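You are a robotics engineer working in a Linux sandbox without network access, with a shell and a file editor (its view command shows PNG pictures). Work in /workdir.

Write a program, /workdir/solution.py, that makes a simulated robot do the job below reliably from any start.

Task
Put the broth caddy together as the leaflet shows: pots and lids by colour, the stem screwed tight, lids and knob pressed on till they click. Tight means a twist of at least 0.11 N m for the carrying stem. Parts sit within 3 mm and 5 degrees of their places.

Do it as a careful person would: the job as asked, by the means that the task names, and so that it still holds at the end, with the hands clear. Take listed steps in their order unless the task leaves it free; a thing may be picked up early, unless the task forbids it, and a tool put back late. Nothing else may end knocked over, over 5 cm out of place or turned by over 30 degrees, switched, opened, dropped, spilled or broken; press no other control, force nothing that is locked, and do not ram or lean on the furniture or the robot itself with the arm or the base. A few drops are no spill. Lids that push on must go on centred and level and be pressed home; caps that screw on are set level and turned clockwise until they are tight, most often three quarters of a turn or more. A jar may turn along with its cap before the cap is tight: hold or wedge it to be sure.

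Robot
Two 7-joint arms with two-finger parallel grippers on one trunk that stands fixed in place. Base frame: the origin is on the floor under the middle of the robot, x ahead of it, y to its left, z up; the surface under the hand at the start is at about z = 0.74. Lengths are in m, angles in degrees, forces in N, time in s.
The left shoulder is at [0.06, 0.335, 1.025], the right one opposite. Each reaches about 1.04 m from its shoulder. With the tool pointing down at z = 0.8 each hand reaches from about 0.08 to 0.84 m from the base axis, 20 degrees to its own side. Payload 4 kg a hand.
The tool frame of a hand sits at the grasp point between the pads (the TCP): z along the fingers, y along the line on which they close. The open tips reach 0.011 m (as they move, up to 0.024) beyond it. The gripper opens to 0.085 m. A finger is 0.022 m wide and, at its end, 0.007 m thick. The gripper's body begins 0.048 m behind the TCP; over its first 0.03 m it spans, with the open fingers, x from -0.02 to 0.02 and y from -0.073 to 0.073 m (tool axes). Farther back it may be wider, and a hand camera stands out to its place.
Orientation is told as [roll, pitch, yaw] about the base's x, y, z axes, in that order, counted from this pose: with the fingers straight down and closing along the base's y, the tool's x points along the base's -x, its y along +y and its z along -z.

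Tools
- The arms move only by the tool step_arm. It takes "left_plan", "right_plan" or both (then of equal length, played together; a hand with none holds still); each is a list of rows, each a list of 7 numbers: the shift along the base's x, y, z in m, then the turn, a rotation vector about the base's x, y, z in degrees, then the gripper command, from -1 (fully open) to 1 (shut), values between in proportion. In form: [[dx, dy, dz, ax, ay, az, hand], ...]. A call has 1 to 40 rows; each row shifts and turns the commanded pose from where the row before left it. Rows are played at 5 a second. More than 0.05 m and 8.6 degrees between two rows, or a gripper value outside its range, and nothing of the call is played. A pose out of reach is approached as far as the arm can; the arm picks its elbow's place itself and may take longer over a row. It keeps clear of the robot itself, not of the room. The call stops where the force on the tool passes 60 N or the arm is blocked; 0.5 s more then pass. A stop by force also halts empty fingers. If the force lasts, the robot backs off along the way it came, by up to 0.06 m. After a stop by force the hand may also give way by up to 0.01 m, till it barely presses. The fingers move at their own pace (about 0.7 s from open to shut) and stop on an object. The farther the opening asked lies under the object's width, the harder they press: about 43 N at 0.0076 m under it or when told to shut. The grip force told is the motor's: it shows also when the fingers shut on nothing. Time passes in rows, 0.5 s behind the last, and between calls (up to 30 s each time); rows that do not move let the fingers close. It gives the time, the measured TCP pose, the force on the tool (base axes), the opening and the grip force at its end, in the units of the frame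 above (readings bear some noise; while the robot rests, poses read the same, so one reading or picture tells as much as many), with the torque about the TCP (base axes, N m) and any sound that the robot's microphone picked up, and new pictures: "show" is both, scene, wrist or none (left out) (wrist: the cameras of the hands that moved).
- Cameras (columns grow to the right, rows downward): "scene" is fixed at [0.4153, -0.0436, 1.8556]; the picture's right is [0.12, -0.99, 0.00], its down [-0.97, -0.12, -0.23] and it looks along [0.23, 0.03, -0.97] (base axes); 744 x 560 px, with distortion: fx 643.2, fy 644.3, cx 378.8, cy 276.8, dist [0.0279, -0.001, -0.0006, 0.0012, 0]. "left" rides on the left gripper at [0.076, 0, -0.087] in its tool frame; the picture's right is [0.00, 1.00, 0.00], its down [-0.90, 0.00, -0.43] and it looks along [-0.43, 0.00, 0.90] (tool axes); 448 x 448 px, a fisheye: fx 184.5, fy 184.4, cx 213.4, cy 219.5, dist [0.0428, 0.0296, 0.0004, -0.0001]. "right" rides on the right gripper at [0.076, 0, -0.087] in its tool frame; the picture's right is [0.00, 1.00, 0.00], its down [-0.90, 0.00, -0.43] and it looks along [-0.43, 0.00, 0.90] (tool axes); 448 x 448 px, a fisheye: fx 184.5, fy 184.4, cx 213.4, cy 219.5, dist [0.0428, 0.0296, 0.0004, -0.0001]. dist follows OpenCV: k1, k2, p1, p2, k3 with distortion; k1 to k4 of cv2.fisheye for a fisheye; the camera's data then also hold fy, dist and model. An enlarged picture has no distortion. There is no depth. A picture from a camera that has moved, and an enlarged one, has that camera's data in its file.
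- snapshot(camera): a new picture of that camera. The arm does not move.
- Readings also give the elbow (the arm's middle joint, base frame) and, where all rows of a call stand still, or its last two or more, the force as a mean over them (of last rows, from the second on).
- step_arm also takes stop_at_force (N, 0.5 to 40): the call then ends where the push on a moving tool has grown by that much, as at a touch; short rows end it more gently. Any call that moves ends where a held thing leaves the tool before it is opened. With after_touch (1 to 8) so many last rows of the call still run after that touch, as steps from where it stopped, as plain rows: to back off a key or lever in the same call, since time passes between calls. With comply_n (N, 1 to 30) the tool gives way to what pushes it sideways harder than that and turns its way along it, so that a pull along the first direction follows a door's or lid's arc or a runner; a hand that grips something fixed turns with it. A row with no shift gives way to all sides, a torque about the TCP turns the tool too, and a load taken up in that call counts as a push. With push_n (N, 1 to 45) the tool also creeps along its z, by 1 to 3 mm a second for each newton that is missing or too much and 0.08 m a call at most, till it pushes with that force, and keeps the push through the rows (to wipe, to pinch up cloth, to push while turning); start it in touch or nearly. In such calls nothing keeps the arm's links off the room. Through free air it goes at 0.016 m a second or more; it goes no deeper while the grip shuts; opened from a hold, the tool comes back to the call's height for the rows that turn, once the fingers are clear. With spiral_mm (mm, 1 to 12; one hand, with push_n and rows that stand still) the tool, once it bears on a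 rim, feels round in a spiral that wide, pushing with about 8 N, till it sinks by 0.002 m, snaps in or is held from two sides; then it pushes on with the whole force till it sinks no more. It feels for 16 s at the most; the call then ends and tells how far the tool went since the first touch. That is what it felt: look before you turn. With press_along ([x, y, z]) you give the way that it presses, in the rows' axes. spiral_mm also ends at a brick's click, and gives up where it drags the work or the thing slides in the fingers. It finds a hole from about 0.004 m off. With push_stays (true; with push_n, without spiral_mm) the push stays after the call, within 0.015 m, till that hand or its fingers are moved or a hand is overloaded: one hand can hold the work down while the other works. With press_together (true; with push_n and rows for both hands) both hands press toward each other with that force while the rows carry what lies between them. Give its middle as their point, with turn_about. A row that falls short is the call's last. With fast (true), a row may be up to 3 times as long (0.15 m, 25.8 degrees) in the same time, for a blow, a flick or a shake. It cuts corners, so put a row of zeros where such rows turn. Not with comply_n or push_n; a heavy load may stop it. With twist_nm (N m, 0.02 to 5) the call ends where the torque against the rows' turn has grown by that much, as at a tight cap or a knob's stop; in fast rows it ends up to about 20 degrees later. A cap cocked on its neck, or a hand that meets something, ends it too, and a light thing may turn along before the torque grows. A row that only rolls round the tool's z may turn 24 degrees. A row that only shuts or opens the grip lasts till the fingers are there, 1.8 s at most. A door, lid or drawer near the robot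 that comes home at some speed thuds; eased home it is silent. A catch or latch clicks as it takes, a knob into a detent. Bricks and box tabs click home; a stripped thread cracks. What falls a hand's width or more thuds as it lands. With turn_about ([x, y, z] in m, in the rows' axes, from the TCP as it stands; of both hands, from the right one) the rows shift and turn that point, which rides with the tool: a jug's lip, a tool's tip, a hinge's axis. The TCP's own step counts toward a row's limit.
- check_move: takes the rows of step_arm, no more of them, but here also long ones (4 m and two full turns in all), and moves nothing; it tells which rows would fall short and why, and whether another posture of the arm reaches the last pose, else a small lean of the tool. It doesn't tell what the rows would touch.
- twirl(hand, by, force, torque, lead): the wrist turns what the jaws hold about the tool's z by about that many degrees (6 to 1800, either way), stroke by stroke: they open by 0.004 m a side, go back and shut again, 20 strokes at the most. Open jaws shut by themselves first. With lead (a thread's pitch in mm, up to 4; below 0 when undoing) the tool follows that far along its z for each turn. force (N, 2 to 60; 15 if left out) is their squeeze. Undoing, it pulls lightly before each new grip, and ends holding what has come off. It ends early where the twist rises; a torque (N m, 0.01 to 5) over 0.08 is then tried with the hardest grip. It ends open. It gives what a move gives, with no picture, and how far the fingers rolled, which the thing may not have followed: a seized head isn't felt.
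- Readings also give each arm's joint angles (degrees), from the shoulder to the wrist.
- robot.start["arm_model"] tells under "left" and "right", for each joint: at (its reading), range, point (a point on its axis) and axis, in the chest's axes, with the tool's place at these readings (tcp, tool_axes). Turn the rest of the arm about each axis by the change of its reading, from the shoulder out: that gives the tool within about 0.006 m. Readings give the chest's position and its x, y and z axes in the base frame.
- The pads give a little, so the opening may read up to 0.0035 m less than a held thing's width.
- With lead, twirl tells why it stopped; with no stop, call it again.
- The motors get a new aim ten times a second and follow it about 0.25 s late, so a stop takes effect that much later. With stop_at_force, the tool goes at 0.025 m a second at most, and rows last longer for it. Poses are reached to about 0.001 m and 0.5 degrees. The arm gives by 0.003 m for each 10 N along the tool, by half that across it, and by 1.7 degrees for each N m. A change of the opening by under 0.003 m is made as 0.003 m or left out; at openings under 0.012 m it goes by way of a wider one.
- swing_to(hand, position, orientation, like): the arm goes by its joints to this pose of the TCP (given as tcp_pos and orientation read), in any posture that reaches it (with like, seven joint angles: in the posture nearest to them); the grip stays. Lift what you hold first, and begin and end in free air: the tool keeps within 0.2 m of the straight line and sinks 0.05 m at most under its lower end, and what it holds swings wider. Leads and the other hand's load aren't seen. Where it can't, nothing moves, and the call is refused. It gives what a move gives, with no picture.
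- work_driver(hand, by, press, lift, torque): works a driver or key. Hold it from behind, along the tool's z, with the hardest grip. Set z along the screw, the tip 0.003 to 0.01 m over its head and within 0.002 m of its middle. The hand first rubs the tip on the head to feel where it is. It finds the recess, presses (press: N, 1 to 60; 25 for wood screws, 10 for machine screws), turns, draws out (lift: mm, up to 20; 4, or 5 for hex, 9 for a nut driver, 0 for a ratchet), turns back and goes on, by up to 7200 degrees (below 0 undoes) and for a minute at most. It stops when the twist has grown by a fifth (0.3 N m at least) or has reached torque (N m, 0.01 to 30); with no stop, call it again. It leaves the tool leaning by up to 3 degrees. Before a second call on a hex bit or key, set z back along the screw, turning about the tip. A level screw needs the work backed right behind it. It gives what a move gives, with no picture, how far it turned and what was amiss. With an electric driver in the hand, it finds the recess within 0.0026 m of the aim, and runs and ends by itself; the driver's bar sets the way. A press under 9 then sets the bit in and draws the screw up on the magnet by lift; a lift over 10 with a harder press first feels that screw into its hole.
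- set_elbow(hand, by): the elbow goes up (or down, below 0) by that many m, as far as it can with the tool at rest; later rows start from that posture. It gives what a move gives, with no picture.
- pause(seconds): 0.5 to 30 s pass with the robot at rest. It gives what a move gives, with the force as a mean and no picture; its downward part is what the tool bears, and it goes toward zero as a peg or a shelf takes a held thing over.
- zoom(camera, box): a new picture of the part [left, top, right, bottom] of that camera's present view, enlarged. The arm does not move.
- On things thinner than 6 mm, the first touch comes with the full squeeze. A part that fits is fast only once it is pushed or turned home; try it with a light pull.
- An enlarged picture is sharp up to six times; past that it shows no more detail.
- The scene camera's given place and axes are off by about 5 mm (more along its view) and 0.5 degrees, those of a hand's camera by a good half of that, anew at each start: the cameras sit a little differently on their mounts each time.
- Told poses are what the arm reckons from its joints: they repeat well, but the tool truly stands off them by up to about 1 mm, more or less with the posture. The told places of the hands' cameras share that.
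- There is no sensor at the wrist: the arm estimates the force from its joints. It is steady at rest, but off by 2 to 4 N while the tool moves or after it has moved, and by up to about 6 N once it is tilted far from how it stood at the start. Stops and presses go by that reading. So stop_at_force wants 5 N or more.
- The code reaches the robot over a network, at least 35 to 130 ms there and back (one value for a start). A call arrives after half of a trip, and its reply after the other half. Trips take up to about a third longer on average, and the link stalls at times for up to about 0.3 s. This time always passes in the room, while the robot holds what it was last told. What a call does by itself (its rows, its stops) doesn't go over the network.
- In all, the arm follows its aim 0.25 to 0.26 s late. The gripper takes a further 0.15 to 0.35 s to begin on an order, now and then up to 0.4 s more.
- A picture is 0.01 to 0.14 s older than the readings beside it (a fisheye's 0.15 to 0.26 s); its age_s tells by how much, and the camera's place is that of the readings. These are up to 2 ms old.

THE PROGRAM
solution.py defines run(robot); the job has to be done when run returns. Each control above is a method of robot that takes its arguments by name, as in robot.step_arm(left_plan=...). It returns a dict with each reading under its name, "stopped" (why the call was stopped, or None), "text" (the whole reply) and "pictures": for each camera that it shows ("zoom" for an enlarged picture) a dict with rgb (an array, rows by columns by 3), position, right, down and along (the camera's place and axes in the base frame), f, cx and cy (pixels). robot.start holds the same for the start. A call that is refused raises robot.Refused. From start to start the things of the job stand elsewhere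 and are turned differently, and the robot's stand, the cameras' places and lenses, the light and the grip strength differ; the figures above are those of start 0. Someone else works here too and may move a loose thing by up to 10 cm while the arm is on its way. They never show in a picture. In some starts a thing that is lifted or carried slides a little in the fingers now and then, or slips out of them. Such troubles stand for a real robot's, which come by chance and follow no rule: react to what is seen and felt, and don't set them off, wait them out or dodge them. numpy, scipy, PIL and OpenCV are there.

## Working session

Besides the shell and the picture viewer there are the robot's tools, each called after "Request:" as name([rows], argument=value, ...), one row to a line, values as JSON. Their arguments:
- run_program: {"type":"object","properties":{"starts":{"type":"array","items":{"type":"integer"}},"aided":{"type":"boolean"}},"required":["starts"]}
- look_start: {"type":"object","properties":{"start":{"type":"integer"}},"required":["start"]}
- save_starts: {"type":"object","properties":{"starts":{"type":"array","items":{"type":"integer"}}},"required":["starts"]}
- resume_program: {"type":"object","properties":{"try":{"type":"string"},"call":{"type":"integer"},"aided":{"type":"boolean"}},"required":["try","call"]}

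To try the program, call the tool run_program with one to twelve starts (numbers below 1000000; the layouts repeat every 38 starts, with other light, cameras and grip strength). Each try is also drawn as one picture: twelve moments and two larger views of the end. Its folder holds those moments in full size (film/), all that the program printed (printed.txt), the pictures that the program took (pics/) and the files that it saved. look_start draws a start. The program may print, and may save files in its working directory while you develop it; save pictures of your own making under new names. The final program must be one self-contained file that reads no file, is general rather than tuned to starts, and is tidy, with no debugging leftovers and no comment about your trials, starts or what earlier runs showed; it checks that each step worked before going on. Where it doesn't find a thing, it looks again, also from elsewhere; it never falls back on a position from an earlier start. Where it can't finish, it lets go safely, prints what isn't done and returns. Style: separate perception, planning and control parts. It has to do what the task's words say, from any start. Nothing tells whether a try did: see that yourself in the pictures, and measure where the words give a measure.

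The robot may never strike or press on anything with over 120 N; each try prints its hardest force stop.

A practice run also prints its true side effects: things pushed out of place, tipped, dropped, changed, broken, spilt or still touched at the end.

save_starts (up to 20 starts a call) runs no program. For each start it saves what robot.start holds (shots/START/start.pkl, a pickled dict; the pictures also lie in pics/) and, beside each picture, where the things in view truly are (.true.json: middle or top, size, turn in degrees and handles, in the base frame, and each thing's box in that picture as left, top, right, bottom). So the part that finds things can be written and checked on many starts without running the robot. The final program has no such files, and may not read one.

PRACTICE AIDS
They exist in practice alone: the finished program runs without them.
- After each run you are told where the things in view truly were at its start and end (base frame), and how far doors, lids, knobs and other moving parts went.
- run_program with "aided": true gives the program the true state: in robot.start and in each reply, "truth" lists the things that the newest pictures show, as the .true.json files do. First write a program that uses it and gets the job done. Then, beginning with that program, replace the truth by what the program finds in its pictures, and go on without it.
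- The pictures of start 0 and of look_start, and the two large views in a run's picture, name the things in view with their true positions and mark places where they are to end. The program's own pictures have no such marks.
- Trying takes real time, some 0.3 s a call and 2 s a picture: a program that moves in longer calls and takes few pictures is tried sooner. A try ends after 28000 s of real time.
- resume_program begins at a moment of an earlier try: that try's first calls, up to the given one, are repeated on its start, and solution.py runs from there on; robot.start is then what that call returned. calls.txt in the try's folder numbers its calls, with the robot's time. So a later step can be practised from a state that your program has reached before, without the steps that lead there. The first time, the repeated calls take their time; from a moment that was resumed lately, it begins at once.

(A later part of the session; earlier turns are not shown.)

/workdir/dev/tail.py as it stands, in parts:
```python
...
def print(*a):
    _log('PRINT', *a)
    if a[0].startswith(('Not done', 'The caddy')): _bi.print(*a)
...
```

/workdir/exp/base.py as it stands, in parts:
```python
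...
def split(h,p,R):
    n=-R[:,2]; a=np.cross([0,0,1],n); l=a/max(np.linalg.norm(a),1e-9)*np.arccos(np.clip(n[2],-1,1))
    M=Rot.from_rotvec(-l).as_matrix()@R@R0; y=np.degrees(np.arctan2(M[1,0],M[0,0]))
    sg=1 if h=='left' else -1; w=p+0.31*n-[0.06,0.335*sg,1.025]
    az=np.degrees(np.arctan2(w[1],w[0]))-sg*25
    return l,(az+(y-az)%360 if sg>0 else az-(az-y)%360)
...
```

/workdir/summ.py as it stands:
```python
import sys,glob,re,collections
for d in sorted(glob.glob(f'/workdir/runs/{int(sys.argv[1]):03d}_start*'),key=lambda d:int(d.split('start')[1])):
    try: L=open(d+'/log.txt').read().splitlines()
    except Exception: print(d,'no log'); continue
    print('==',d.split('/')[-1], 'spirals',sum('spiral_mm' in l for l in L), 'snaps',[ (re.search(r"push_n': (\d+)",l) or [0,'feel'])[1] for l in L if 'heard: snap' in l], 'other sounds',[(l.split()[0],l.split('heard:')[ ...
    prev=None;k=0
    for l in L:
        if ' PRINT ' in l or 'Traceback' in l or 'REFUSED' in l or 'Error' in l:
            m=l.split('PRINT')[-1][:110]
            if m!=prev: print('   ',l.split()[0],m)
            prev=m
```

Request:
run_program(starts=[6,7,8,9,10,11,12,14,15,17,18,19], aided=true)

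```text
start 6: the program ran to its end; ended at 696 s after 367 calls; force stops 0; side effects: none; picture: runs/012_start6/film.png
truly, at the start (base frame, m): broth caddy middle [0.617, -0.095, 0.759], turned 86.0 degrees; red broth pot middle [0.651, 0.061, 0.777], turned 179.0 degrees; yellow broth pot middle [0.5, 0.257, 0.777], turned 12.0 degrees; green broth pot middle [0.672, 0.144, 0.777], turned 2.0 degrees; blue broth pot middle [0.598, 0.232, 0.777], turned -90.0 degrees; white broth pot middle [0.523, 0.08, 0.777], turned 118.0 degrees; carrying stem middle [0.737, 0.107, 0.76], turned 163.0 degrees; carrying knob middle [0.701, -0.405, 0.76], turned -126.0 degrees; red pot lid middle [0.512, -0.481, 0.76], turned 127.0 degrees; yellow pot lid middle [0.7, -0.322, 0.76], turned -90.0 degrees; green pot lid middle [0.62, -0.298, 0.76], turned 172.0 degrees; blue pot lid middle [0.684, -0.523, 0.758], turned -155.0 degrees; white pot lid middle [0.537, -0.319, 0.76], turned -18.0 degrees; pot board middle [0.618, 0.171, 0.744], turned -90.0 degrees; lid board middle [0.63, -0.382, 0.744], turned -90.0 degrees
truly, at the end (base frame, m): broth caddy middle [0.616, -0.095, 0.759], turned 82.0 degrees; red broth pot middle [0.675, -0.064, 0.773], turned -59.0 degrees; yellow broth pot middle [0.604, -0.029, 0.773], turned -58.0 degrees; green broth pot middle [0.549, -0.086, 0.773], turned 33.0 degrees; blue broth pot middle [0.587, -0.155, 0.773], turned 7.0 degrees; white broth pot middle [0.664, -0.141, 0.773], turned 11.0 degrees; carrying stem middle [0.616, -0.095, 0.811], turned -125.0 degrees; carrying knob middle [0.616, -0.095, 0.858], turned -127.0 degrees; red pot lid middle [0.675, -0.064, 0.808], turned 101.0 degrees; yellow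 pot lid middle [0.604, -0.029, 0.808], turned -81.0 degrees; green pot lid middle [0.549, -0.086, 0.808], turned -179.0 degrees; blue pot lid middle [0.587, -0.155, 0.808], turned -135.0 degrees; white pot lid middle [0.664, -0.141, 0.808], turned -95.0 degrees; broth cube pack middle [0.51, 0.61, 0.749], turned -6.0 degrees; lid board middle [0.63, -0.382, 0.744], turned -90.0 degrees; brown mailer right inner wall middle [0.357, 0.666, 0.741], turned to 0.0 degrees (shut 90.0, open 0.0)
truly, parts that move: brown mailer right inner wall turns from 90 (shut) to 0 (open) degrees: 0 at the start, 0 to 0 on the way, 0 at the end
The caddy is put together.

start 7: the program ran to its end; ended at 615 s after 339 calls; force stops 0; side effects: none; picture: runs/012_start7/film.png
truly, at the start (base frame, m): broth caddy middle [0.59, -0.01, 0.759], turned -90.0 degrees; red broth pot middle [0.615, 0.196, 0.777], turned 75.0 degrees; yellow broth pot middle [0.511, 0.346, 0.777], turned 74.0 degrees; green broth pot middle [0.723, 0.354, 0.777], turned 145.0 degrees; blue broth pot middle [0.6, 0.361, 0.777], turned 121.0 degrees; white broth pot middle [0.503, 0.177, 0.777], turned 53.0 degrees; carrying stem middle [0.715, 0.174, 0.76], turned 35.0 degrees; carrying knob middle [0.73, -0.245, 0.76], turned -36.0 degrees; red pot lid middle [0.556, -0.409, 0.76], turned 167.0 degrees; yellow pot lid middle [0.715, -0.163, 0.76], turned -141.0 degrees; green pot lid middle [0.61, -0.222, 0.76], turned -90.0 degrees; blue pot lid middle [0.592, -0.307, 0.76], turned -72.0 degrees; white pot lid middle [0.526, -0.176, 0.76], turned 160.0 degrees; pot board middle [0.613, 0.259, 0.744], turned -93.0 degrees; lid board middle [0.63, -0.282, 0.744], turned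 -90.0 degrees
truly, at the end (base frame, m): broth caddy middle [0.592, -0.011, 0.759], turned -92.0 degrees; red broth pot middle [0.536, -0.049, 0.773], turned 44.0 degrees; yellow broth pot middle [0.61, -0.075, 0.773], turned -21.0 degrees; green broth pot middle [0.659, -0.014, 0.773], turned 72.0 degrees; blue broth pot middle [0.615, 0.051, 0.773], turned -141.0 degrees; white broth pot middle [0.538, 0.03, 0.773], turned 71.0 degrees; carrying stem middle [0.592, -0.011, 0.811], turned -108.0 degrees; carrying knob middle [0.592, -0.011, 0.858], turned -39.0 degrees; red pot lid middle [0.536, -0.049, 0.808], turned 153.0 degrees; yellow pot lid middle [0.61, -0.075, 0.808], turned -117.0 degrees; green pot lid middle [0.659, -0.014, 0.808], turned -87.0 degrees; blue pot lid middle [0.615, 0.051, 0.808], turned -119.0 degrees; white pot lid middle [0.538, 0.03, 0.808], turned 168.0 degrees; lid board middle [0.63, -0.282, 0.744], turned -90.0 degrees; pot board middle [0.613, 0.259, 0.744], turned -93.0 degrees; broth cube pack middle [0.51, 0.71, 0.749], turned -6.0 degrees
The caddy is put together.

start 8: the program ran to its end; ended at 654 s after 346 calls; force stops 0; side effects: none; picture: runs/012_start8/film.png
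truly, at the start (base frame, m): broth caddy middle [0.59, -0.06, 0.759], turned -90.0 degrees; red broth pot middle [0.61, 0.152, 0.777], turned -90.0 degrees; yellow broth pot middle [0.535, 0.239, 0.777], turned -91.0 degrees; green broth pot middle [0.74, 0.231, 0.777], turned 127.0 degrees; blue broth pot middle [0.616, 0.306, 0.777], turned 106.0 degrees; white broth pot middle [0.453, 0.17, 0.774], turned 126.0 degrees; carrying stem middle [0.716, 0.165, 0.76], turned 173.0 degrees; carrying knob middle [0.715, -0.417, 0.76], turned -10.0 degrees; red pot lid middle [0.52, -0.435, 0.76], turned 92.0 degrees; yellow pot lid middle [0.719, -0.272, 0.76], turned 63.0 degrees; green pot lid middle [0.624, -0.223, 0.76], turned -95.0 degrees; blue pot lid middle [0.624, -0.452, 0.76], turned 34.0 degrees; white pot lid middle [0.52, -0.211, 0.76], turned -128.0 degrees; pot board middle [0.63, 0.212, 0.744], turned -90.0 degrees; lid board middle [0.622, -0.335, 0.744], turned -91.0 degrees
truly, at the end (base frame, m): broth caddy middle [0.59, -0.056, 0.759], turned -99.0 degrees; red broth pot middle [0.531, -0.086, 0.773], turned 21.0 degrees; yellow broth pot middle [0.601, -0.122, 0.773], turned -135.0 degrees; green broth pot middle [0.656, -0.066, 0.773], turned 69.0 degrees; blue broth pot middle [0.622, 0.004, 0.773], turned -122.0 degrees; white broth pot middle [0.543, -0.008, 0.773], turned 10.0 degrees; carrying stem middle [0.59, -0.056, 0.811], turned 104.0 degrees; carrying knob middle [0.59, -0.056, 0.858], turned -12.0 degrees; red pot lid middle [0.531, -0.086, 0.808], turned 90.0 degrees; yellow pot lid middle [0.601, -0.122, 0.808], turned 81.0 degrees; green pot lid middle [0.656, -0.066, 0.808], turned -112.0 degrees; blue pot lid middle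 [0.622, 0.004, 0.808], turned -5.0 degrees; white pot lid middle [0.543, -0.008, 0.808], turned -127.0 degrees; lid board middle [0.622, -0.335, 0.744], turned -91.0 degrees; pot board middle [0.63, 0.213, 0.744], turned -90.0 degrees
truly, parts that move: brown mailer right inner wall turns from 90 (shut) to 0 (open) degrees: 0 at the start, 0 to 0 on the way, 0 at the end
The caddy is put together.

start 9: the program ran to its end; ended at 792 s after 413 calls; force stops 0; side effects: none; picture: runs/012_start9/film.png
truly, at the start (base frame, m): broth caddy middle [0.64, -0.11, 0.759], turned -90.0 degrees; red broth pot middle [0.66, 0.102, 0.777], turned -90.0 degrees; yellow broth pot middle [0.55, 0.314, 0.774], turned -129.0 degrees; green broth pot middle [0.742, 0.245, 0.777], turned 48.0 degrees; blue broth pot middle [0.652, 0.315, 0.773], turned -148.0 degrees; white broth pot middle [0.526, 0.155, 0.777], turned 51.0 degrees; carrying stem middle [0.801, 0.089, 0.76], turned 102.0 degrees; carrying knob middle [0.768, -0.48, 0.76], turned 152.0 degrees; red pot lid middle [0.593, -0.393, 0.76], turned 93.0 degrees; yellow pot lid middle [0.739, -0.266, 0.76], turned -60.0 degrees; green pot lid middle [0.66, -0.322, 0.76], turned -90.0 degrees; blue pot lid middle [0.609, -0.494, 0.76], turned -13.0 degrees; white pot lid middle [0.532, -0.288, 0.76], turned 139.0 degrees; lid board middle [0.68, -0.382, 0.744], turned -90.0 degrees; pot board middle [0.68, 0.162, 0.744], turned -90.0 degrees
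truly, at the end (base frame, m): broth caddy middle [0.641, -0.111, 0.759], turned -92.0 degrees; red broth pot middle [0.586, -0.148, 0.773], turned -144.0 degrees; yellow broth pot middle [0.66, -0.175, 0.773], turned 75.0 degrees; green broth pot middle [0.708, -0.113, 0.773], turned 29.0 degrees; blue broth pot middle [0.663, -0.048, 0.773], turned 119.0 degrees; white broth pot middle [0.588, -0.07, 0.773], turned 74.0 degrees; carrying stem middle [0.641, -0.111, 0.811], turned -119.0 degrees; carrying knob middle [0.641, -0.111, 0.858], turned 101.0 degrees; red pot lid middle [0.586, -0.148, 0.808], turned 71.0 degrees; yellow pot lid middle [0.66, -0.175, 0.808], turned -26.0 degrees; green pot lid middle [0.708, -0.113, 0.808], turned -82.0 degrees; blue pot lid middle [0.663, -0.048, 0.808], turned 13.0 degrees; white pot lid middle [0.588, -0.07, 0.808], turned 67.0 degrees; lid board middle [0.68, -0.382, 0.744], turned -90.0 degrees; brown mailer right inner wall middle [0.407, 0.666, 0.741], turned to 0.0 degrees (shut 90.0, open 0.0); brown mailer right outer wall middle [0.407, 0.735, 0.741], turned to -0.0 degrees (shut 90.0, open 0.0)
truly, parts that move: brown mailer right inner wall turns from 90 (shut) to 0 (open) degrees: 0 at the start, 0 to 0 on the way, 0 at the end; brown mailer right outer wall turns from 90 (shut) to 0 (open) degrees: -0 at the start, -0 to -0 on the way, -0 at the end
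The caddy is put together.

start 10: the program ran to its end; ended at 638 s after 342 calls; force stops 0; side effects: none; picture: runs/012_start10/film.png
truly, at the start (base frame, m): broth caddy middle [0.717, -0.055, 0.759], turned 89.0 degrees; red broth pot middle [0.66, 0.152, 0.777], turned -90.0 degrees; yellow broth pot middle [0.545, 0.232, 0.777], turned 162.0 degrees; green broth pot middle [0.758, 0.187, 0.777], turned -136.0 degrees; blue broth pot middle [0.667, 0.234, 0.777], turned -115.0 degrees; white broth pot middle [0.507, 0.119, 0.774], turned -64.0 degrees; carrying stem middle [0.723, 0.098, 0.76], turned 170.0 degrees; carrying knob middle [0.821, -0.428, 0.76], turned 149.0 degrees; red pot lid middle [0.581, -0.333, 0.76], turned -119.0 degrees; yellow pot lid middle [0.77, -0.229, 0.76], turned 178.0 degrees; green pot lid middle [0.66, -0.272, 0.76], turned -90.0 degrees; blue pot lid middle [0.645, -0.462, 0.76], turned -38.0 degrees; white pot lid middle [0.561, -0.233, 0.76], turned 163.0 degrees; lid board middle [0.68, -0.332, 0.744], turned -90.0 degrees; pot board middle [0.68, 0.212, 0.744], turned -90.0 degrees
truly, at the end (base frame, m): broth caddy middle [0.709, -0.051, 0.759], turned 88.0 degrees; red broth pot middle [0.764, -0.013, 0.773], turned -107.0 degrees; yellow broth pot middle [0.69, 0.013, 0.773], turned 86.0 degrees; green broth pot middle [0.641, -0.049, 0.773], turned 170.0 degrees; blue broth pot middle [0.686, -0.114, 0.773], turned -21.0 degrees; white broth pot middle [0.761, -0.092, 0.773], turned 151.0 degrees; carrying stem middle [0.709, -0.051, 0.811], turned -33.0 degrees; carrying knob middle [0.709, -0.051, 0.858], turned 163.0 degrees; red pot lid middle [0.764, -0.013, 0.808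], turned 180.0 degrees; yellow pot lid middle [0.69, 0.013, 0.808], turned -143.0 degrees; green pot lid middle [0.641, -0.049, 0.808], turned -70.0 degrees; blue pot lid middle [0.686, -0.114, 0.808], turned -20.0 degrees; white pot lid middle [0.761, -0.092, 0.808], turned 62.0 degrees; lid board middle [0.68, -0.332, 0.744], turned -90.0 degrees; brown mailer right inner wall middle [0.408, 0.716, 0.741], turned to 0.0 degrees (shut 90.0, open 0.0); pot board middle [0.68, 0.212, 0.744], turned -90.0 degrees
truly, parts that move: brown mailer right inner wall turns from 90 (shut) to 0 (open) degrees: 0 at the start, 0 to 0 on the way, 0 at the end
The caddy is put together.

start 11: the program ran to its end; ended at 685 s after 351 calls; force stops 0; side effects: none; picture: runs/012_start11/film.png
truly, at the start (base frame, m): broth caddy middle [0.647, 0.001, 0.759], turned -2.0 degrees; red broth pot middle [0.677, 0.147, 0.777], turned 90.0 degrees; yellow broth pot middle [0.54, 0.312, 0.777], turned -7.0 degrees; green broth pot middle [0.768, 0.258, 0.777], turned 16.0 degrees; blue broth pot middle [0.615, 0.336, 0.777], turned -1.0 degrees; white broth pot middle [0.543, 0.162, 0.777], turned -36.0 degrees; carrying stem middle [0.703, 0.208, 0.76], turned 164.0 degrees; carrying knob middle [0.727, -0.41, 0.76], turned -27.0 degrees; red pot lid middle [0.555, -0.377, 0.76], turned 43.0 degrees; yellow pot lid middle [0.811, -0.202, 0.76], turned -98.0 degrees; green pot lid middle [0.676, -0.162, 0.76], turned -154.0 degrees; blue pot lid middle [0.645, -0.359, 0.76], turned 1.0 degrees; white pot lid middle [0.539, -0.258, 0.76], turned -172.0 degrees; pot board middle [0.68, 0.262, 0.744], turned -90.0 degrees; lid board middle [0.68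, -0.282, 0.744], turned -90.0 degrees
truly, at the end (base frame, m): broth caddy middle [0.654, 0.006, 0.759], turned -2.0 degrees; red broth pot middle [0.691, -0.049, 0.773], turned 87.0 degrees; yellow broth pot middle [0.718, 0.024, 0.773], turned 86.0 degrees; green broth pot middle [0.656, 0.073, 0.773], turned -28.0 degrees; blue broth pot middle [0.59, 0.029, 0.773], turned 56.0 degrees; white broth pot middle [0.613, -0.047, 0.773], turned -90.0 degrees; carrying stem middle [0.654, 0.006, 0.811], turned 11.0 degrees; carrying knob middle [0.654, 0.006, 0.858], turned 13.0 degrees; red pot lid middle [0.691, -0.049, 0.808], turned 19.0 degrees; yellow pot lid middle [0.718, 0.024, 0.808], turned -117.0 degrees; green pot lid middle [0.656, 0.073, 0.808], turned -133.0 degrees; blue pot lid middle [0.59, 0.029, 0.808], turned -12.0 degrees; white pot lid middle [0.613, -0.047, 0.808], turned 138.0 degrees; lid board middle [0.68, -0.282, 0.744], turned -90.0 degrees; pot board middle [0.679, 0.267, 0.744], turned -90.0 degrees; broth cube pack middle [0.56, 0.71, 0.749], turned -6.0 degrees
truly, parts that move: brown mailer right inner wall turns from 90 (shut) to 0 (open) degrees: 0 at the start, 0 to 0 on the way, 0 at the end
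The caddy is put together.

start 12: the program ran to its end; ended at 640 s after 348 calls; force stops 0; side effects: none; picture: runs/012_start12/film.png
truly, at the start (base frame, m): broth caddy middle [0.59, -0.06, 0.759], turned -90.0 degrees; red broth pot middle [0.636, 0.155, 0.777], turned -176.0 degrees; yellow broth pot middle [0.507, 0.36, 0.774], turned 157.0 degrees; green broth pot middle [0.725, 0.247, 0.777], turned 5.0 degrees; blue broth pot middle [0.616, 0.333, 0.777], turned -107.0 degrees; white broth pot middle [0.536, 0.185, 0.777], turned 99.0 degrees; carrying stem middle [0.706, 0.09, 0.76], turned 11.0 degrees; carrying knob middle [0.764, -0.328, 0.76], turned -86.0 degrees; red pot lid middle [0.544, -0.382, 0.76], turned -118.0 degrees; yellow pot lid middle [0.733, -0.251, 0.76], turned -55.0 degrees; green pot lid middle [0.61, -0.272, 0.76], turned -90.0 degrees; blue pot lid middle [0.648, -0.46, 0.76], turned -66.0 degrees; white pot lid middle [0.539, -0.225, 0.76], turned 106.0 degrees; pot board middle [0.63, 0.212, 0.744], turned -90.0 degrees; lid board middle [0.63, -0.332, 0.744], turned -90.0 degrees; broth caddy leaflet middle [0.9, -0.06, 0.873], turned -90.0 degrees
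truly, at the end (base frame, m): broth caddy middle [0.59, -0.062, 0.759], turned -93.0 degrees; red broth pot middle [0.534, -0.098, 0.773], turned 112.0 degrees; yellow broth pot middle [0.607, -0.127, 0.773], turned -176.0 degrees; green broth pot middle [0.657, -0.065, 0.773], turned -56.0 degrees; blue broth pot middle [0.613, 0.001, 0.773], turned -5.0 degrees; white broth pot middle [0.537, -0.019, 0.773], turned 118.0 degrees; carrying stem middle [0.59, -0.062, 0.811], turned -110.0 degrees; carrying knob middle [0.59, -0.062, 0.858], turned -84.0 degrees; red pot lid middle [0.534, -0.098, 0.808], turned -139.0 degrees; yellow pot lid middle [0.607, -0.127, 0.808], turned -22.0 degrees; green pot lid middle [0.657, -0.065, 0.808], turned -100.0 degrees; blue pot lid middle [0.613, 0.001, 0.808], turned -33.0 degrees; white pot lid middle [0.537, -0.019, 0.808], turned 25.0 degrees; lid board middle [0.63, -0.332, 0.744], turned -90.0 degrees; broth cube pack middle [0.51, 0.66, 0.749], turned -6.0 degrees; pot board middle [0.63, 0.212, 0.744], turned -90.0 degrees
truly, parts that move: brown mailer right back ear turns from 90 (shut) to 0 (open) degrees: 0 at the start, 0 to 0 on the way, 0 at the end; brown mailer right inner wall turns from 90 (shut) to 0 (open) degrees: 0 at the start, 0 to 0 on the way, 0 at the end
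The caddy is put together.

start 14: the program ran to its end; ended at 679 s after 368 calls; force stops 0; side effects: none; picture: runs/012_start14/film.png
truly, at the start (base frame, m): broth caddy middle [0.59, -0.073, 0.759], turned -89.0 degrees; red broth pot middle [0.61, 0.152, 0.777], turned -90.0 degrees; yellow broth pot middle [0.447, 0.222, 0.773], turned -122.0 degrees; green broth pot middle [0.703, 0.325, 0.777], turned -9.0 degrees; blue broth pot middle [0.61, 0.272, 0.777], turned -90.0 degrees; white broth pot middle [0.508, 0.09, 0.777], turned -24.0 degrees; carrying stem middle [0.68, 0.098, 0.76], turned 172.0 degrees; carrying knob middle [0.763, -0.457, 0.76], turned -41.0 degrees; red pot lid middle [0.499, -0.446, 0.76], turned 170.0 degrees; yellow pot lid middle [0.723, -0.232, 0.76], turned 8.0 degrees; green pot lid middle [0.61, -0.272, 0.76], turned -90.0 degrees; blue pot lid middle [0.611, -0.352, 0.76], turned 0.0 degrees; white pot lid middle [0.479, -0.316, 0.76], turned -125.0 degrees; lid board middle [0.63, -0.332, 0.744], turned -90.0 degrees; pot board middle [0.63, 0.212, 0.744], turned -90.0 degrees
truly, at the end (base frame, m): broth caddy middle [0.589, -0.074, 0.759], turned -90.0 degrees; red broth pot middle [0.535, -0.114, 0.773], turned -146.0 degrees; yellow broth pot middle [0.61, -0.138, 0.773], turned -133.0 degrees; green broth pot middle [0.656, -0.075, 0.773], turned 79.0 degrees; blue broth pot middle [0.61, -0.011, 0.773], turned 16.0 degrees; white broth pot middle [0.535, -0.035, 0.773], turned -5.0 degrees; carrying stem middle [0.589, -0.074, 0.811], turned -12.0 degrees; carrying knob middle [0.589, -0.074, 0.858], turned -40.0 degrees; red pot lid middle [0.535, -0.114, 0.808], turned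 167.0 degrees; yellow pot lid middle [0.61, -0.138, 0.808], turned 46.0 degrees; green pot lid middle [0.656, -0.075, 0.808], turned -98.0 degrees; blue pot lid middle [0.61, -0.011, 0.808], turned -43.0 degrees; white pot lid middle [0.535, -0.035, 0.808], turned -92.0 degrees; lid board middle [0.63, -0.332, 0.744], turned -90.0 degrees; broth cube pack middle [0.51, 0.66, 0.749], turned -6.0 degrees; pot board middle [0.63, 0.212, 0.744], turned -90.0 degrees
truly, parts that move: brown mailer right inner wall turns from 90 (shut) to 0 (open) degrees: 0 at the start, 0 to 0 on the way, 0 at the end; brown mailer right outer wall turns from 90 (shut) to 0 (open) degrees: -0 at the start, -0 to -0 on the way, -0 at the end
The caddy is put together.

start 15: the program ran to its end; ended at 650 s after 340 calls; force stops 0; side effects: none; picture: runs/012_start15/film.png
truly, at the start (base frame, m): broth caddy middle [0.655, -0.066, 0.759], turned -94.0 degrees; red broth pot middle [0.648, 0.158, 0.777], turned 154.0 degrees; yellow broth pot middle [0.448, 0.296, 0.775], turned 54.0 degrees; green broth pot middle [0.695, 0.252, 0.777], turned 4.0 degrees; blue broth pot middle [0.614, 0.32, 0.777], turned 126.0 degrees; white broth pot middle [0.517, 0.119, 0.777], turned -98.0 degrees; carrying stem middle [0.728, 0.169, 0.761], turned 73.0 degrees; carrying knob middle [0.723, -0.357, 0.76], turned -42.0 degrees; red pot lid middle [0.585, -0.372, 0.76], turned -94.0 degrees; yellow pot lid middle [0.721, -0.278, 0.76], turned 120.0 degrees; green pot lid middle [0.61, -0.272, 0.76], turned -90.0 degrees; blue pot lid middle [0.656, -0.464, 0.76], turned -78.0 degrees; white pot lid middle [0.538, -0.282, 0.76], turned 174.0 degrees; pot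 board middle [0.617, 0.229, 0.744], turned -92.0 degrees; lid board middle [0.63, -0.332, 0.744], turned -90.0 degrees
truly, at the end (base frame, m): broth caddy middle [0.657, -0.065, 0.759], turned -96.0 degrees; red broth pot middle [0.599, -0.099, 0.773], turned -91.0 degrees; yellow broth pot middle [0.671, -0.13, 0.773], turned 18.0 degrees; green broth pot middle [0.724, -0.072, 0.773], turned -50.0 degrees; blue broth pot middle [0.684, -0.004, 0.773], turned -125.0 degrees; white broth pot middle [0.607, -0.02, 0.773], turned -86.0 degrees; carrying stem middle [0.657, -0.065, 0.811], turned 161.0 degrees; carrying knob middle [0.657, -0.065, 0.858], turned -5.0 degrees; red pot lid middle [0.599, -0.099, 0.808], turned -117.0 degrees; yellow pot lid middle [0.671, -0.13, 0.808], turned 136.0 degrees; green pot lid middle [0.724, -0.072, 0.808], turned -129.0 degrees; white pot lid middle [0.607, -0.02, 0.808], turned 100.0 degrees; lid board middle [0.63, -0.332, 0.744], turned -90.0 degrees; broth cube pack middle [0.51, 0.66, 0.749], turned -6.0 degrees; pot board middle [0.617, 0.229, 0.744], turned -92.0 degrees; brown mailer right inner wall middle [0.357, 0.716, 0.741], turned to 0.0 degrees (shut 90.0, open 0.0)
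truly, parts that move: brown mailer right inner wall turns from 90 (shut) to 0 (open) degrees: 0 at the start, 0 to 0 on the way, 0 at the end
The caddy is put together.

start 17: the program ran to its end; ended at 623 s after 324 calls; force stops 0; side effects: none; picture: runs/012_start17/film.png
truly, at the start (base frame, m): broth caddy middle [0.561, -0.068, 0.759], turned -92.0 degrees; red broth pot middle [0.622, 0.106, 0.777], turned 11.0 degrees; yellow broth pot middle [0.488, 0.268, 0.777], turned -99.0 degrees; green broth pot middle [0.718, 0.297, 0.777], turned 135.0 degrees; blue broth pot middle [0.628, 0.232, 0.777], turned 148.0 degrees; white broth pot middle [0.473, 0.166, 0.777], turned 89.0 degrees; carrying stem middle [0.746, 0.083, 0.76], turned 62.0 degrees; carrying knob middle [0.764, -0.323, 0.76], turned -59.0 degrees; red pot lid middle [0.566, -0.477, 0.757], turned -63.0 degrees; yellow pot lid middle [0.685, -0.243, 0.76], turned -157.0 degrees; green pot lid middle [0.61, -0.272, 0.76], turned -90.0 degrees; blue pot lid middle [0.664, -0.408, 0.76], turned -98.0 degrees; white pot lid middle [0.498, -0.251, 0.76], turned -138.0 degrees; pot board middle [0.63, 0.212, 0.744], turned -90.0 degrees; lid board middle [0.63, -0.332, 0.744], turned -90.0 degrees
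truly, at the end (base frame, m): broth caddy middle [0.561, -0.066, 0.759], turned -94.0 degrees; red broth pot middle [0.505, -0.103, 0.773], turned 164.0 degrees; yellow broth pot middle [0.578, -0.131, 0.773], turned 10.0 degrees; green broth pot middle [0.628, -0.071, 0.773], turned 64.0 degrees; blue broth pot middle [0.586, -0.005, 0.773], turned -114.0 degrees; white broth pot middle [0.51, -0.023, 0.773], turned 98.0 degrees; carrying stem middle [0.561, -0.066, 0.811], turned 15.0 degrees; carrying knob middle [0.561, -0.066, 0.858], turned -62.0 degrees; red pot lid middle [0.505, -0.103, 0.808], turned -67.0 degrees; yellow pot lid middle [0.578, -0.131, 0.808], turned -138.0 degrees; green pot lid middle [0.628, -0.071, 0.808], turned -87.0 degrees; blue pot lid middle [0.586, -0.005, 0.808], turned -61.0 degrees; white pot lid middle [0.51, -0.023, 0.808], turned 142.0 degrees; lid board middle [0.63, -0.332, 0.744], turned -90.0 degrees; broth cube pack middle [0.51, 0.66, 0.749], turned -6.0 degrees; pot board middle [0.63, 0.212, 0.744], turned -90.0 degrees
truly, parts that move: brown mailer right inner wall turns from 90 (shut) to 0 (open) degrees: 0 at the start, 0 to 0 on the way, 0 at the end
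The caddy is put together.

start 18: the program ran to its end; ended at 660 s after 360 calls; force stops 0; side effects: none; picture: runs/012_start18/film.png
truly, at the start (base frame, m): broth caddy middle [0.586, -0.073, 0.759], turned -91.0 degrees; red broth pot middle [0.61, 0.152, 0.777], turned -90.0 degrees; yellow broth pot middle [0.452, 0.316, 0.774], turned -117.0 degrees; green broth pot middle [0.724, 0.315, 0.777], turned -8.0 degrees; blue broth pot middle [0.594, 0.238, 0.777], turned 156.0 degrees; white broth pot middle [0.523, 0.09, 0.777], turned -105.0 degrees; carrying stem middle [0.696, 0.1, 0.76], turned 141.0 degrees; carrying knob middle [0.71, -0.352, 0.76], turned 163.0 degrees; red pot lid middle [0.488, -0.441, 0.76], turned -88.0 degrees; yellow pot lid middle [0.718, -0.272, 0.76], turned -34.0 degrees; green pot lid middle [0.612, -0.248, 0.76], turned -19.0 degrees; blue pot lid middle [0.571, -0.411, 0.76], turned 24.0 degrees; white pot lid middle [0.529, -0.24, 0.76], turned -140.0 degrees; lid board middle [0.623, -0.342, 0.744], turned -92.0 degrees; pot board middle [0.63, 0.212, 0.744], turned -90.0 degrees
truly, at the end (base frame, m): broth caddy middle [0.584, -0.075, 0.759], turned -93.0 degrees; red broth pot middle [0.529, -0.111, 0.773], turned 67.0 degrees; yellow broth pot middle [0.602, -0.139, 0.773], turned -40.0 degrees; green broth pot middle [0.652, -0.078, 0.773], turned -31.0 degrees; blue broth pot middle [0.608, -0.012, 0.773], turned -103.0 degrees; white broth pot middle [0.532, -0.033, 0.773], turned -92.0 degrees; carrying stem middle [0.584, -0.075, 0.811], turned -108.0 degrees; carrying knob middle [0.584, -0.075, 0.858], turned 139.0 degrees; red pot lid middle [0.529, -0.111, 0.808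], turned -68.0 degrees; yellow pot lid middle [0.602, -0.139, 0.808], turned -27.0 degrees; green pot lid middle [0.652, -0.078, 0.808], turned -32.0 degrees; blue pot lid middle [0.608, -0.012, 0.808], turned 52.0 degrees; white pot lid middle [0.532, -0.033, 0.808], turned 136.0 degrees; lid board middle [0.623, -0.342, 0.744], turned -92.0 degrees; broth cube pack middle [0.51, 0.66, 0.749], turned -6.0 degrees; pot board middle [0.63, 0.212, 0.744], turned -90.0 degrees
truly, parts that move: brown mailer right inner wall turns from 90 (shut) to 0 (open) degrees: 0 at the start, 0 to 0 on the way, 0 at the end
The caddy is put together.

start 19: the program ran to its end; ended at 599 s after 331 calls; force stops 0; side effects: none; picture: runs/012_start19/film.png
truly, at the start (base frame, m): broth caddy middle [0.575, -0.098, 0.759], turned -91.0 degrees; red broth pot middle [0.61, 0.102, 0.777], turned -90.0 degrees; yellow broth pot middle [0.504, 0.208, 0.777], turned 5.0 degrees; green broth pot middle [0.631, 0.309, 0.775], turned -56.0 degrees; blue broth pot middle [0.596, 0.177, 0.777], turned 13.0 degrees; white broth pot middle [0.49, 0.049, 0.777], turned -174.0 degrees; carrying stem middle [0.725, 0.093, 0.76], turned 100.0 degrees; carrying knob middle [0.748, -0.45, 0.76], turned -3.0 degrees; red pot lid middle [0.476, -0.469, 0.76], turned -72.0 degrees; yellow pot lid middle [0.739, -0.311, 0.76], turned -25.0 degrees; green pot lid middle [0.61, -0.322, 0.76], turned -90.0 degrees; blue pot lid middle [0.61, -0.442, 0.76], turned -90.0 degrees; white pot lid middle [0.479, -0.281, 0.76], turned -154.0 degrees; pot board middle [0.63, 0.162, 0.744], turned -90.0 degrees; lid board middle [0.63, -0.382, 0.744], turned -90.0 degrees
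truly, at the end (base frame, m): broth caddy middle [0.577, -0.1, 0.759], turned -92.0 degrees; red broth pot middle [0.521, -0.138, 0.773], turned -162.0 degrees; yellow broth pot middle [0.595, -0.164, 0.773], turned 65.0 degrees; green broth pot middle [0.644, -0.103, 0.773], turned -149.0 degrees; blue broth pot middle [0.6, -0.038, 0.773], turned 112.0 degrees; white broth pot middle [0.524, -0.059, 0.773], turned -166.0 degrees; carrying stem middle [0.577, -0.1, 0.811], turned 18.0 degrees; carrying knob middle [0.577, -0.1, 0.858], turned -5.0 degrees; red pot lid middle [0.521, -0.138, 0.808], turned -53.0 degrees; yellow pot lid middle [0.595, -0.164, 0.808], turned -17.0 degrees; green pot lid middle [0.644, -0.103, 0.808], turned -100.0 degrees; blue pot lid middle [0.6, -0.038, 0.808], turned -129.0 degrees; white pot lid middle [0.524, -0.059, 0.808], turned -126.0 degrees; broth cube pack middle [0.51, 0.61, 0.749], turned -6.0 degrees; lid board middle [0.63, -0.382, 0.744], turned -90.0 degrees; brown mailer right inner wall middle [0.357, 0.666, 0.741], turned to 0.0 degrees (shut 90.0, open 0.0)
truly, parts that move: brown mailer right inner wall turns from 90 (shut) to 0 (open) degrees: 0 at the start, 0 to 0 on the way, 0 at the end; brown mailer right wall top turns from 90 (shut) to 0 (open) degrees: 0 at the start, 0 to 0 on the way, 0 at the end
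The caddy is put together.
```

```bash
cd /workdir && python summ.py 12
```

```text
== 012_start6 spirals 0 snaps ['24', '24', '24', '24', '24', '24'] other sounds []
    113  white pot: it can't be put in as it sits in the fingers
    167  green pot: it is no longer where it was
    367  The caddy is put together.
== 012_start7 spirals 0 snaps ['24', '24', '24', '24', '24', '24'] other sounds []
    339  The caddy is put together.
== 012_start8 spirals 0 snaps ['24', '24', '24', '24', '24', '24'] other sounds []
    190  red pot: it is no longer where it was
    346  The caddy is put together.
== 012_start9 spirals 0 snaps ['24', '32', '24', '32', '24', '24'] other sounds [('132', ' thud'), ('197', ' thud'), ('385', ' thud')]
    132  blue pot: it slipped out of the fingers
    197  red pot: it slipped out of the fingers
    385  knob: it slipped out of the fingers
    413  The caddy is put together.
== 012_start10 spirals 0 snaps ['24', '24', '24', '24', '32', '24'] other sounds []
    342  The caddy is put together.
== 012_start11 spirals 0 snaps ['24', '24', '24', '24', '24', '24'] other sounds []
    51  stem: the hand met something on its way
    284  yellow lid: the fingers did not close on it as planned
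    351  The caddy is put together.
== 012_start12 spirals 0 snaps ['24', '24', '24', '24', '24', '24'] other sounds []
    167  yellow pot: it is no longer where it was
    348  The caddy is put together.
== 012_start14 spirals 0 snaps ['24', '24', '24', '24', '24', '24'] other sounds [('316', ' thud')]
    138  green pot: the fingers did not close on it as planned
    139  green pot: it is no longer where it was
    212  white lid: it slipped out of the fingers
    316  red lid: it slipped out of the fingers
    368  The caddy is put together.
== 012_start15 spirals 0 snaps ['24', '24', '24', '24', '24', '24'] other sounds []
    340  The caddy is put together.
== 012_start17 spirals 0 snaps ['24', '24', '24', '24', '24', '24'] other sounds []
    324  The caddy is put together.
== 012_start18 spirals 0 snaps ['24', '24', '24', '24', '24', '24'] other sounds []
    48  stem: it slipped out of the fingers
    360  The caddy is put together.
== 012_start19 spirals 0 snaps ['24', '24', '24', '24', '24', '24'] other sounds []
    331  The caddy is put together.
```

View /workdir/runs/012_start15/film.png

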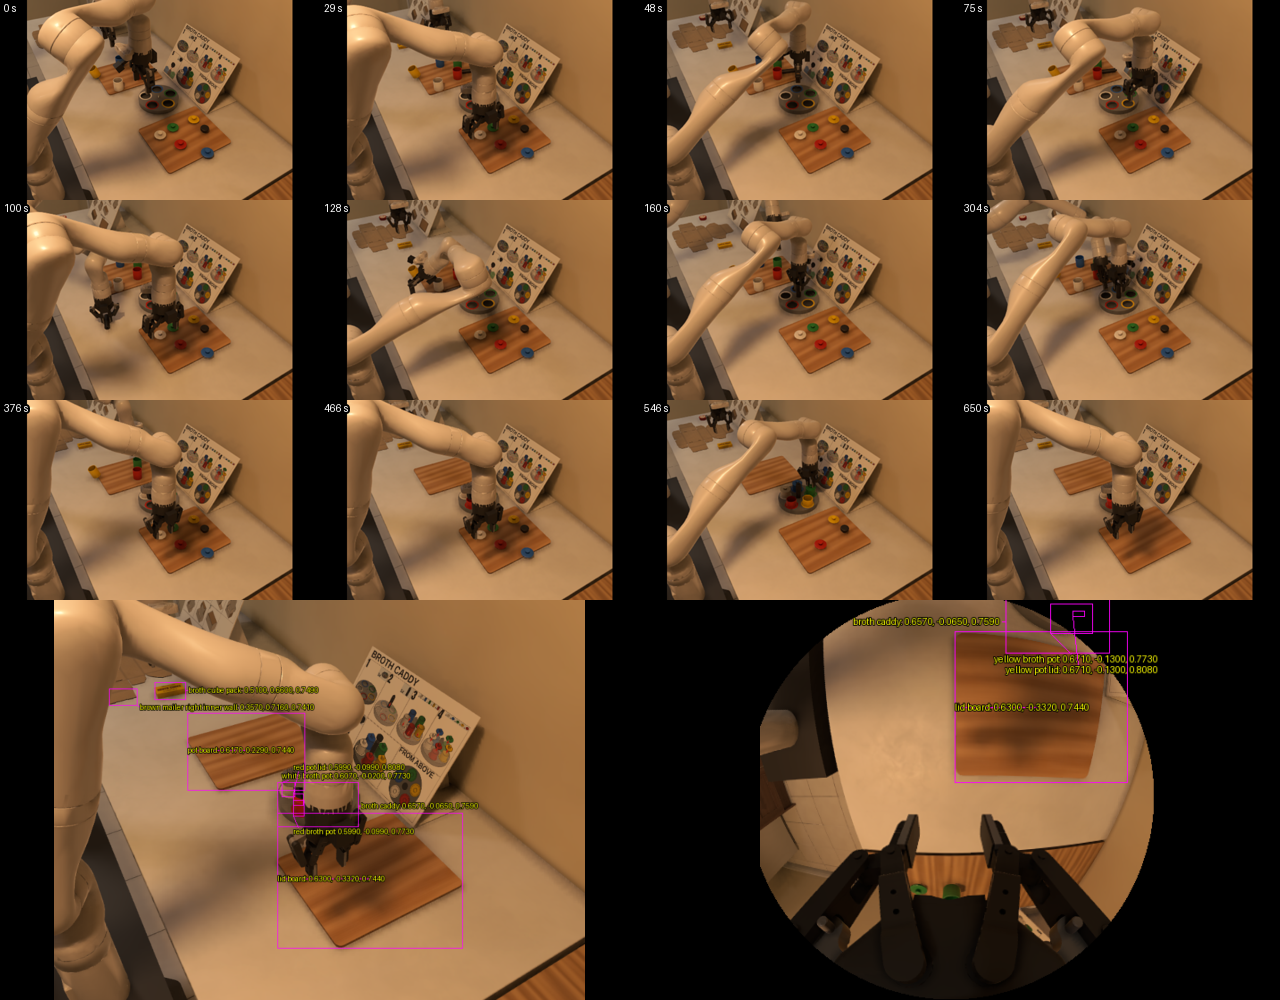

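```bash
cd /workdir && cat > lg.py <<'E'
import sys,re
r,s,a,b=sys.argv[1:5]
for l in open(f'/workdir/runs/{int(r):03d}_start{s}/log.txt'):
    try: n=int(l.split()[0])
    except: print(l.rstrip()); continue
    if int(a)<=n<=int(b):
        l=re.sub(r'STOP\[stopped in row (\d+) \(\w+ hand\): the force on the tool changed by as much as was asked[^\]]*\]',r'TOUCH@\1',l.rstrip())
        l=re.sub(r' cpu [\d.]+','',l); l=re.sub(r' +',' ',l)
        print(l[:int(sys.argv[5]) if len(sys.argv)>5 else 230])
E
grep "is_home.*blue lid" runs/012_start15/log.txt; python lg.py 12 11 38 62; echo; python lg.py 12 11 277 290
```

```text
 243  523.9  < is_home True blue lid [ 0.6817 -0.0044  0.8079] tilt 0.1@82 ERR [-0.3  0.6 -0.1] truetilt 0 yaw -21.0 seat [ 0.6805 -0.0043  0.8077] sup 0.91 vis 1.00 cpu 0.1
 38 85.8 .step_ L 18r -> [0.6216 0.2339 0.8168] [-0.1, -44.9, -16.3] F[-1.1, 1.6, -0.2] w0.0412
 39 85.8 < track_part stem [0.7017 0.2099 0.7598] tilt 90.0@164 ERR [-1.3 1.9 -0.2] truetilt 90 yaw 164.0 sup 0.86 vis 1.00
 39 85.8 < transfer stem left held [0.0253 0. 0.0244] slant 82 pick [0.6758 0.2219 0.7803] lean 14 yaw 165 place [ 0.3831 -0.0547 0.773 ] lean 12 yaw 71 goal 90 cost 21.1
 40 94.6 .step_ L 29r -> [0.67 0.2387 0.8476] [12.2, 7.4, 165.3] F[1.5, 0.3, 1.7] w0.0412
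 41 94.6 < track_part stem [0.7004 0.2088 0.7524] tilt 90.0@164 ERR [-2.6 0.8 -7.6] truetilt 90 yaw 164.0 sup 0.83 vis 1.00
 41 94.6 < transfer stem left held [-0.018 0. 0.0391] slant 45 pick [0.6616 0.2202 0.7673] lean 45 yaw -16 place [ 0.3796 -0.0686 0.8249] lean 45 yaw 50 goal 0 cost 29.1
 42 102.8 .step_ L 29r -> [0.6145 0.2338 0.8168] [0.2, -45.3, -16.7] F[-0.8, 1.7, -2.2] w0.0412
 43 102.8 < track_part stem [0.6794 0.2221 0.7597] tilt 90.6@167 ERR [ 21.4 -11.9 -1.3] truetilt 90 yaw 80.0 sup 0.88 vis 1.00
 43 102.8 < transfer stem left held [0.015 0. 0.0251] slant 75 pick [0.6596 0.2305 0.7795] lean 18 yaw 168 place [ 0.3805 -0.0615 0.7725] lean 18 yaw 71 goal 90 cost 15.6
 44 111.4 .step_ L 29r -> [0.6446 0.2457 0.8461] [10.5, 15.5, 169.6] F[-1.9, 3.3, -1.9] w0.0412
 45 111.4 < track_part stem [0.6589 0.2362 0.7563] tilt 90.1@170 ERR [ 0.9 1.2 -4.7] truetilt 90 yaw 80.0 sup 0.85 vis 0.98
 45 111.4 < transfer stem left held [-0.0115 0. 0.0123] slant 52 pick [0.66 0.2331 0.7728] lean 39 yaw 167 place [0.3671 0.0635 0.7828] lean 52 yaw 80 goal 0 cost 24.6
 45 111.4 > pick_up []
 46 115.7 .step_ L 9r -> [0.6254 0.2317 0.815 ] [-12.1, 36.9, 162.5] F[-2.3, 0.2, -0.5] w0.0412
 47 118.7 .step_ L 7r {'stop_at_force': 12} -> [0.6607 0.2319 0.7765] [-12.4, 37.0, 162.2] F[-5.0, 0.3, 5.5] w0.0415
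 48 119.7 .step_ L 2r -> [0.6607 0.232 0.7763] [-12.2, 37.3, 162.1] F[-6.2, -0.6, 10.4] w0.0415
 49 120.7 .step_ L 2r -> [0.6607 0.2315 0.776 ] [-11.9, 37.2, 162.9] F[-6.5, -2.4, 13.2] w0.0418
 50 121.7 .step_ L 2r -> [0.6609 0.231 0.7758] [-12.1, 37.2, 162.1] F[-5.8, -3.5, 17.2] w0.0425
 51 123.5 .step_ L 6r -> [0.6584 0.2365 0.8132] [-13.2, 36.3, 162.2] F[-1.6, 0.2, -0.8] w0.0412
 51 123.5 ! pick_up the hand met something on its way
 51 123.5 PRINT stem: the hand met something on its way
 51 123.5 ==== advance stem
 51 123.5 > approach ['stem']
 51 123.5 < transfer stem left held [-0.0115 0. 0.0123] slant 52 pick [0.66 0.2331 0.7728] lean 39 yaw 167 place [0.3671 0.0635 0.7828] lean 52 yaw 80 goal 0 cost 24.4
 52 126.1 .step_ L 7r -> [0.6164 0.2312 0.827 ] [-12.6, 37.0, 162.0] F[-1.6, 0.4, -0.1] w0.0412
 53 126.1 < track_part stem [0.6581 0.2398 0.76 ] tilt 90.0@170 ERR [ 1.1 1.8 -1. ] truetilt 90 yaw -101.0 sup 0.84 vis 1.00
 53 126.1 < transfer stem left held [0.015 0. 0.0251] slant 75 pick [0.6373 0.2427 0.7803] lean 15 yaw 169 place [ 0.3805 -0.0615 0.7725] lean 18 yaw 71 goal 90 cost 13.8
 53 126.1 > pick_up []
 54 130.3 .step_ L 8r -> [0.6229 0.2431 0.8339] [-2.7, 15.0, 169.3] F[-1.4, -0.9, -1.5] w0.0412
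 55 133.3 .step_ L 7r {'stop_at_force': 12} -> [0.6374 0.2429 0.7798] [-2.7, 15.0, 168.7] F[-1.1, 0.8, 0.4] w0.0412
 56 134.8 .step_ L 1r -> [0.6373 0.243 0.7798] [-2.7, 15.0, 168.7] F[-1.1, 0.9, 0.5] w0.0248
 57 135.8 .step_ L 2r -> [0.6371 0.2421 0.8206] [-2.7, 15.0, 168.7] F[-1.1, 1.0, -1.5] w0.0248
 57 135.8 > put_down ['left']
 58 140.0 .step_ L 18r -> [ 0.3811 -0.0616 0.8326] [10.2, 14.6, 72.7] F[0.6, -3.1, -0.5] w0.0248
 59 140.0 < measure_load held [0.0144 0.0001 0.0242] [-0.9648 0.0093 -0.2629] -> [ 0.3709 -0.0793 0.8132] tilt 89.5@71 ERR [ 1.9 0.7 -0.8] truetilt 90 yaw -21.0 sup 0.92 vis 0.89
 60 143.6 .step_ L 9r {'stop_at_force': 7} -> [ 0.3808 -0.0623 0.7706] [10.3, 15.0, 72.2] F[0.0, 1.1, 0.8] w0.0248 TOUCH@8
 60 143.6 > let_go ['left']
 61 145.2 .step_ L 1r -> [ 0.3808 -0.0624 0.7706] [10.2, 15.0, 72.2] F[0.1, 0.6, 0.0] w0.0288
 62 146.3 .step_ L 1r -> [ 0.3808 -0.0624 0.7706] [10.2, 15.0, 72.2] F[0.2, 0.7, -0.1] w0.0369

 277 582.0 .step_ R 12r -> [ 0.7925 -0.217 0.8575] [0.1, 15.0, -139.9] F[-0.6, 0.3, 0.9] w0.0372
 278 582.0 < track_part yellow lid [ 0.8108 -0.1995 0.7603] tilt 0.0@7 ERR [-0.2 2.5 0.3] truetilt 0 yaw -98.0 sup 0.99 vis 1.00
 278 582.0 < transfer yellow lid right held [-0.0027 0. 0.0312] slant 15 pick [ 0.8066 -0.2031 0.7911] lean 15 yaw -140 place [0.7095 0.0222 0.8386] lean 15 yaw -164 goal None cost 2.4
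 278 582.0 > pick_up []
 279 584.2 .step_ R 2r -> [ 0.7956 -0.2119 0.8444] [0.1, 15.0, -139.9] F[0.9, 0.0, -0.1] w0.0372
 280 587.3 .step_ R 7r {'stop_at_force': 12} -> [ 0.8066 -0.2027 0.7906] [0.0, 14.9, -140.4] F[-0.2, -0.7, 0.4] w0.0372
 281 588.7 .step_ R 1r -> [ 0.8081 -0.2028 0.7966] [0.2, 15.2, -140.3] F[-1.2, -0.6, 4.6] w0.0
 281 588.7 > let_go ['right']
 282 590.3 .step_ R 1r -> [ 0.8078 -0.2029 0.7966] [0.2, 15.2, -140.3] F[-1.0, -0.4, -1.2] w0.0248
 283 591.5 .step_ R 1r -> [ 0.8078 -0.2028 0.7966] [0.2, 15.2, -140.3] F[-1.0, -0.3, -1.2] w0.0329
 284 592.7 .step_ R 3r -> [ 0.7926 -0.2139 0.8592] [-0.2, 15.0, -140.5] F[1.1, -1.3, -1.4] w0.0329
 284 592.7 ! pick_up the fingers did not close on it as planned
 284 592.7 PRINT yellow lid: the fingers did not close on it as planned
 284 592.7 ==== advance yellow lid
 284 592.7 > approach ['yellow lid']
 284 592.7 < transfer yellow lid right held [-0.0027 0. 0.0312] slant 15 pick [ 0.8066 -0.2031 0.7911] lean 15 yaw -140 place [0.7095 0.0222 0.8386] lean 15 yaw -164 goal None cost 2.4
 285 592.7 < track_part yellow lid [ 0.8116 -0.1987 0.7587] tilt 0.2@22 ERR [-0.4 1.3 -1.3] truetilt 0 yaw -98.0 sup 0.99 vis 1.00
 285 592.7 < transfer yellow lid right held [-0.0027 0. 0.0312] slant 15 pick [ 0.8072 -0.2018 0.7895] lean 15 yaw -145 place [0.7095 0.0222 0.8386] lean 15 yaw -164 goal None cost 2.4
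 285 592.7 > pick_up []
 286 595.0 .step_ R 2r -> [ 0.7952 -0.2099 0.842 ] [0.2, 14.7, -144.8] F[1.0, -1.1, -0.4] w0.0369
 287 598.0 .step_ R 7r {'stop_at_force': 12} -> [ 0.8072 -0.2015 0.7892] [-0.2, 14.5, -144.9] F[-1.1, -1.3, 1.3] w0.0369
 288 599.2 .step_ R 1r -> [ 0.8074 -0.2017 0.7897] [-0.5, 14.9, -145.0] F[-0.4, -1.5, 1.4] w0.0208
 289 600.4 .step_ R 2r -> [ 0.8073 -0.2017 0.8298] [0.2, 14.7, -145.2] F[0.4, -0.8, 0.7] w0.0208
 289 600.4 > put_in []
 290 603.9 .step_ R 14r -> [0.7091 0.0222 0.933 ] [0.0, 14.8, -163.9] F[0.9, -0.7, 0.5] w0.0208
```

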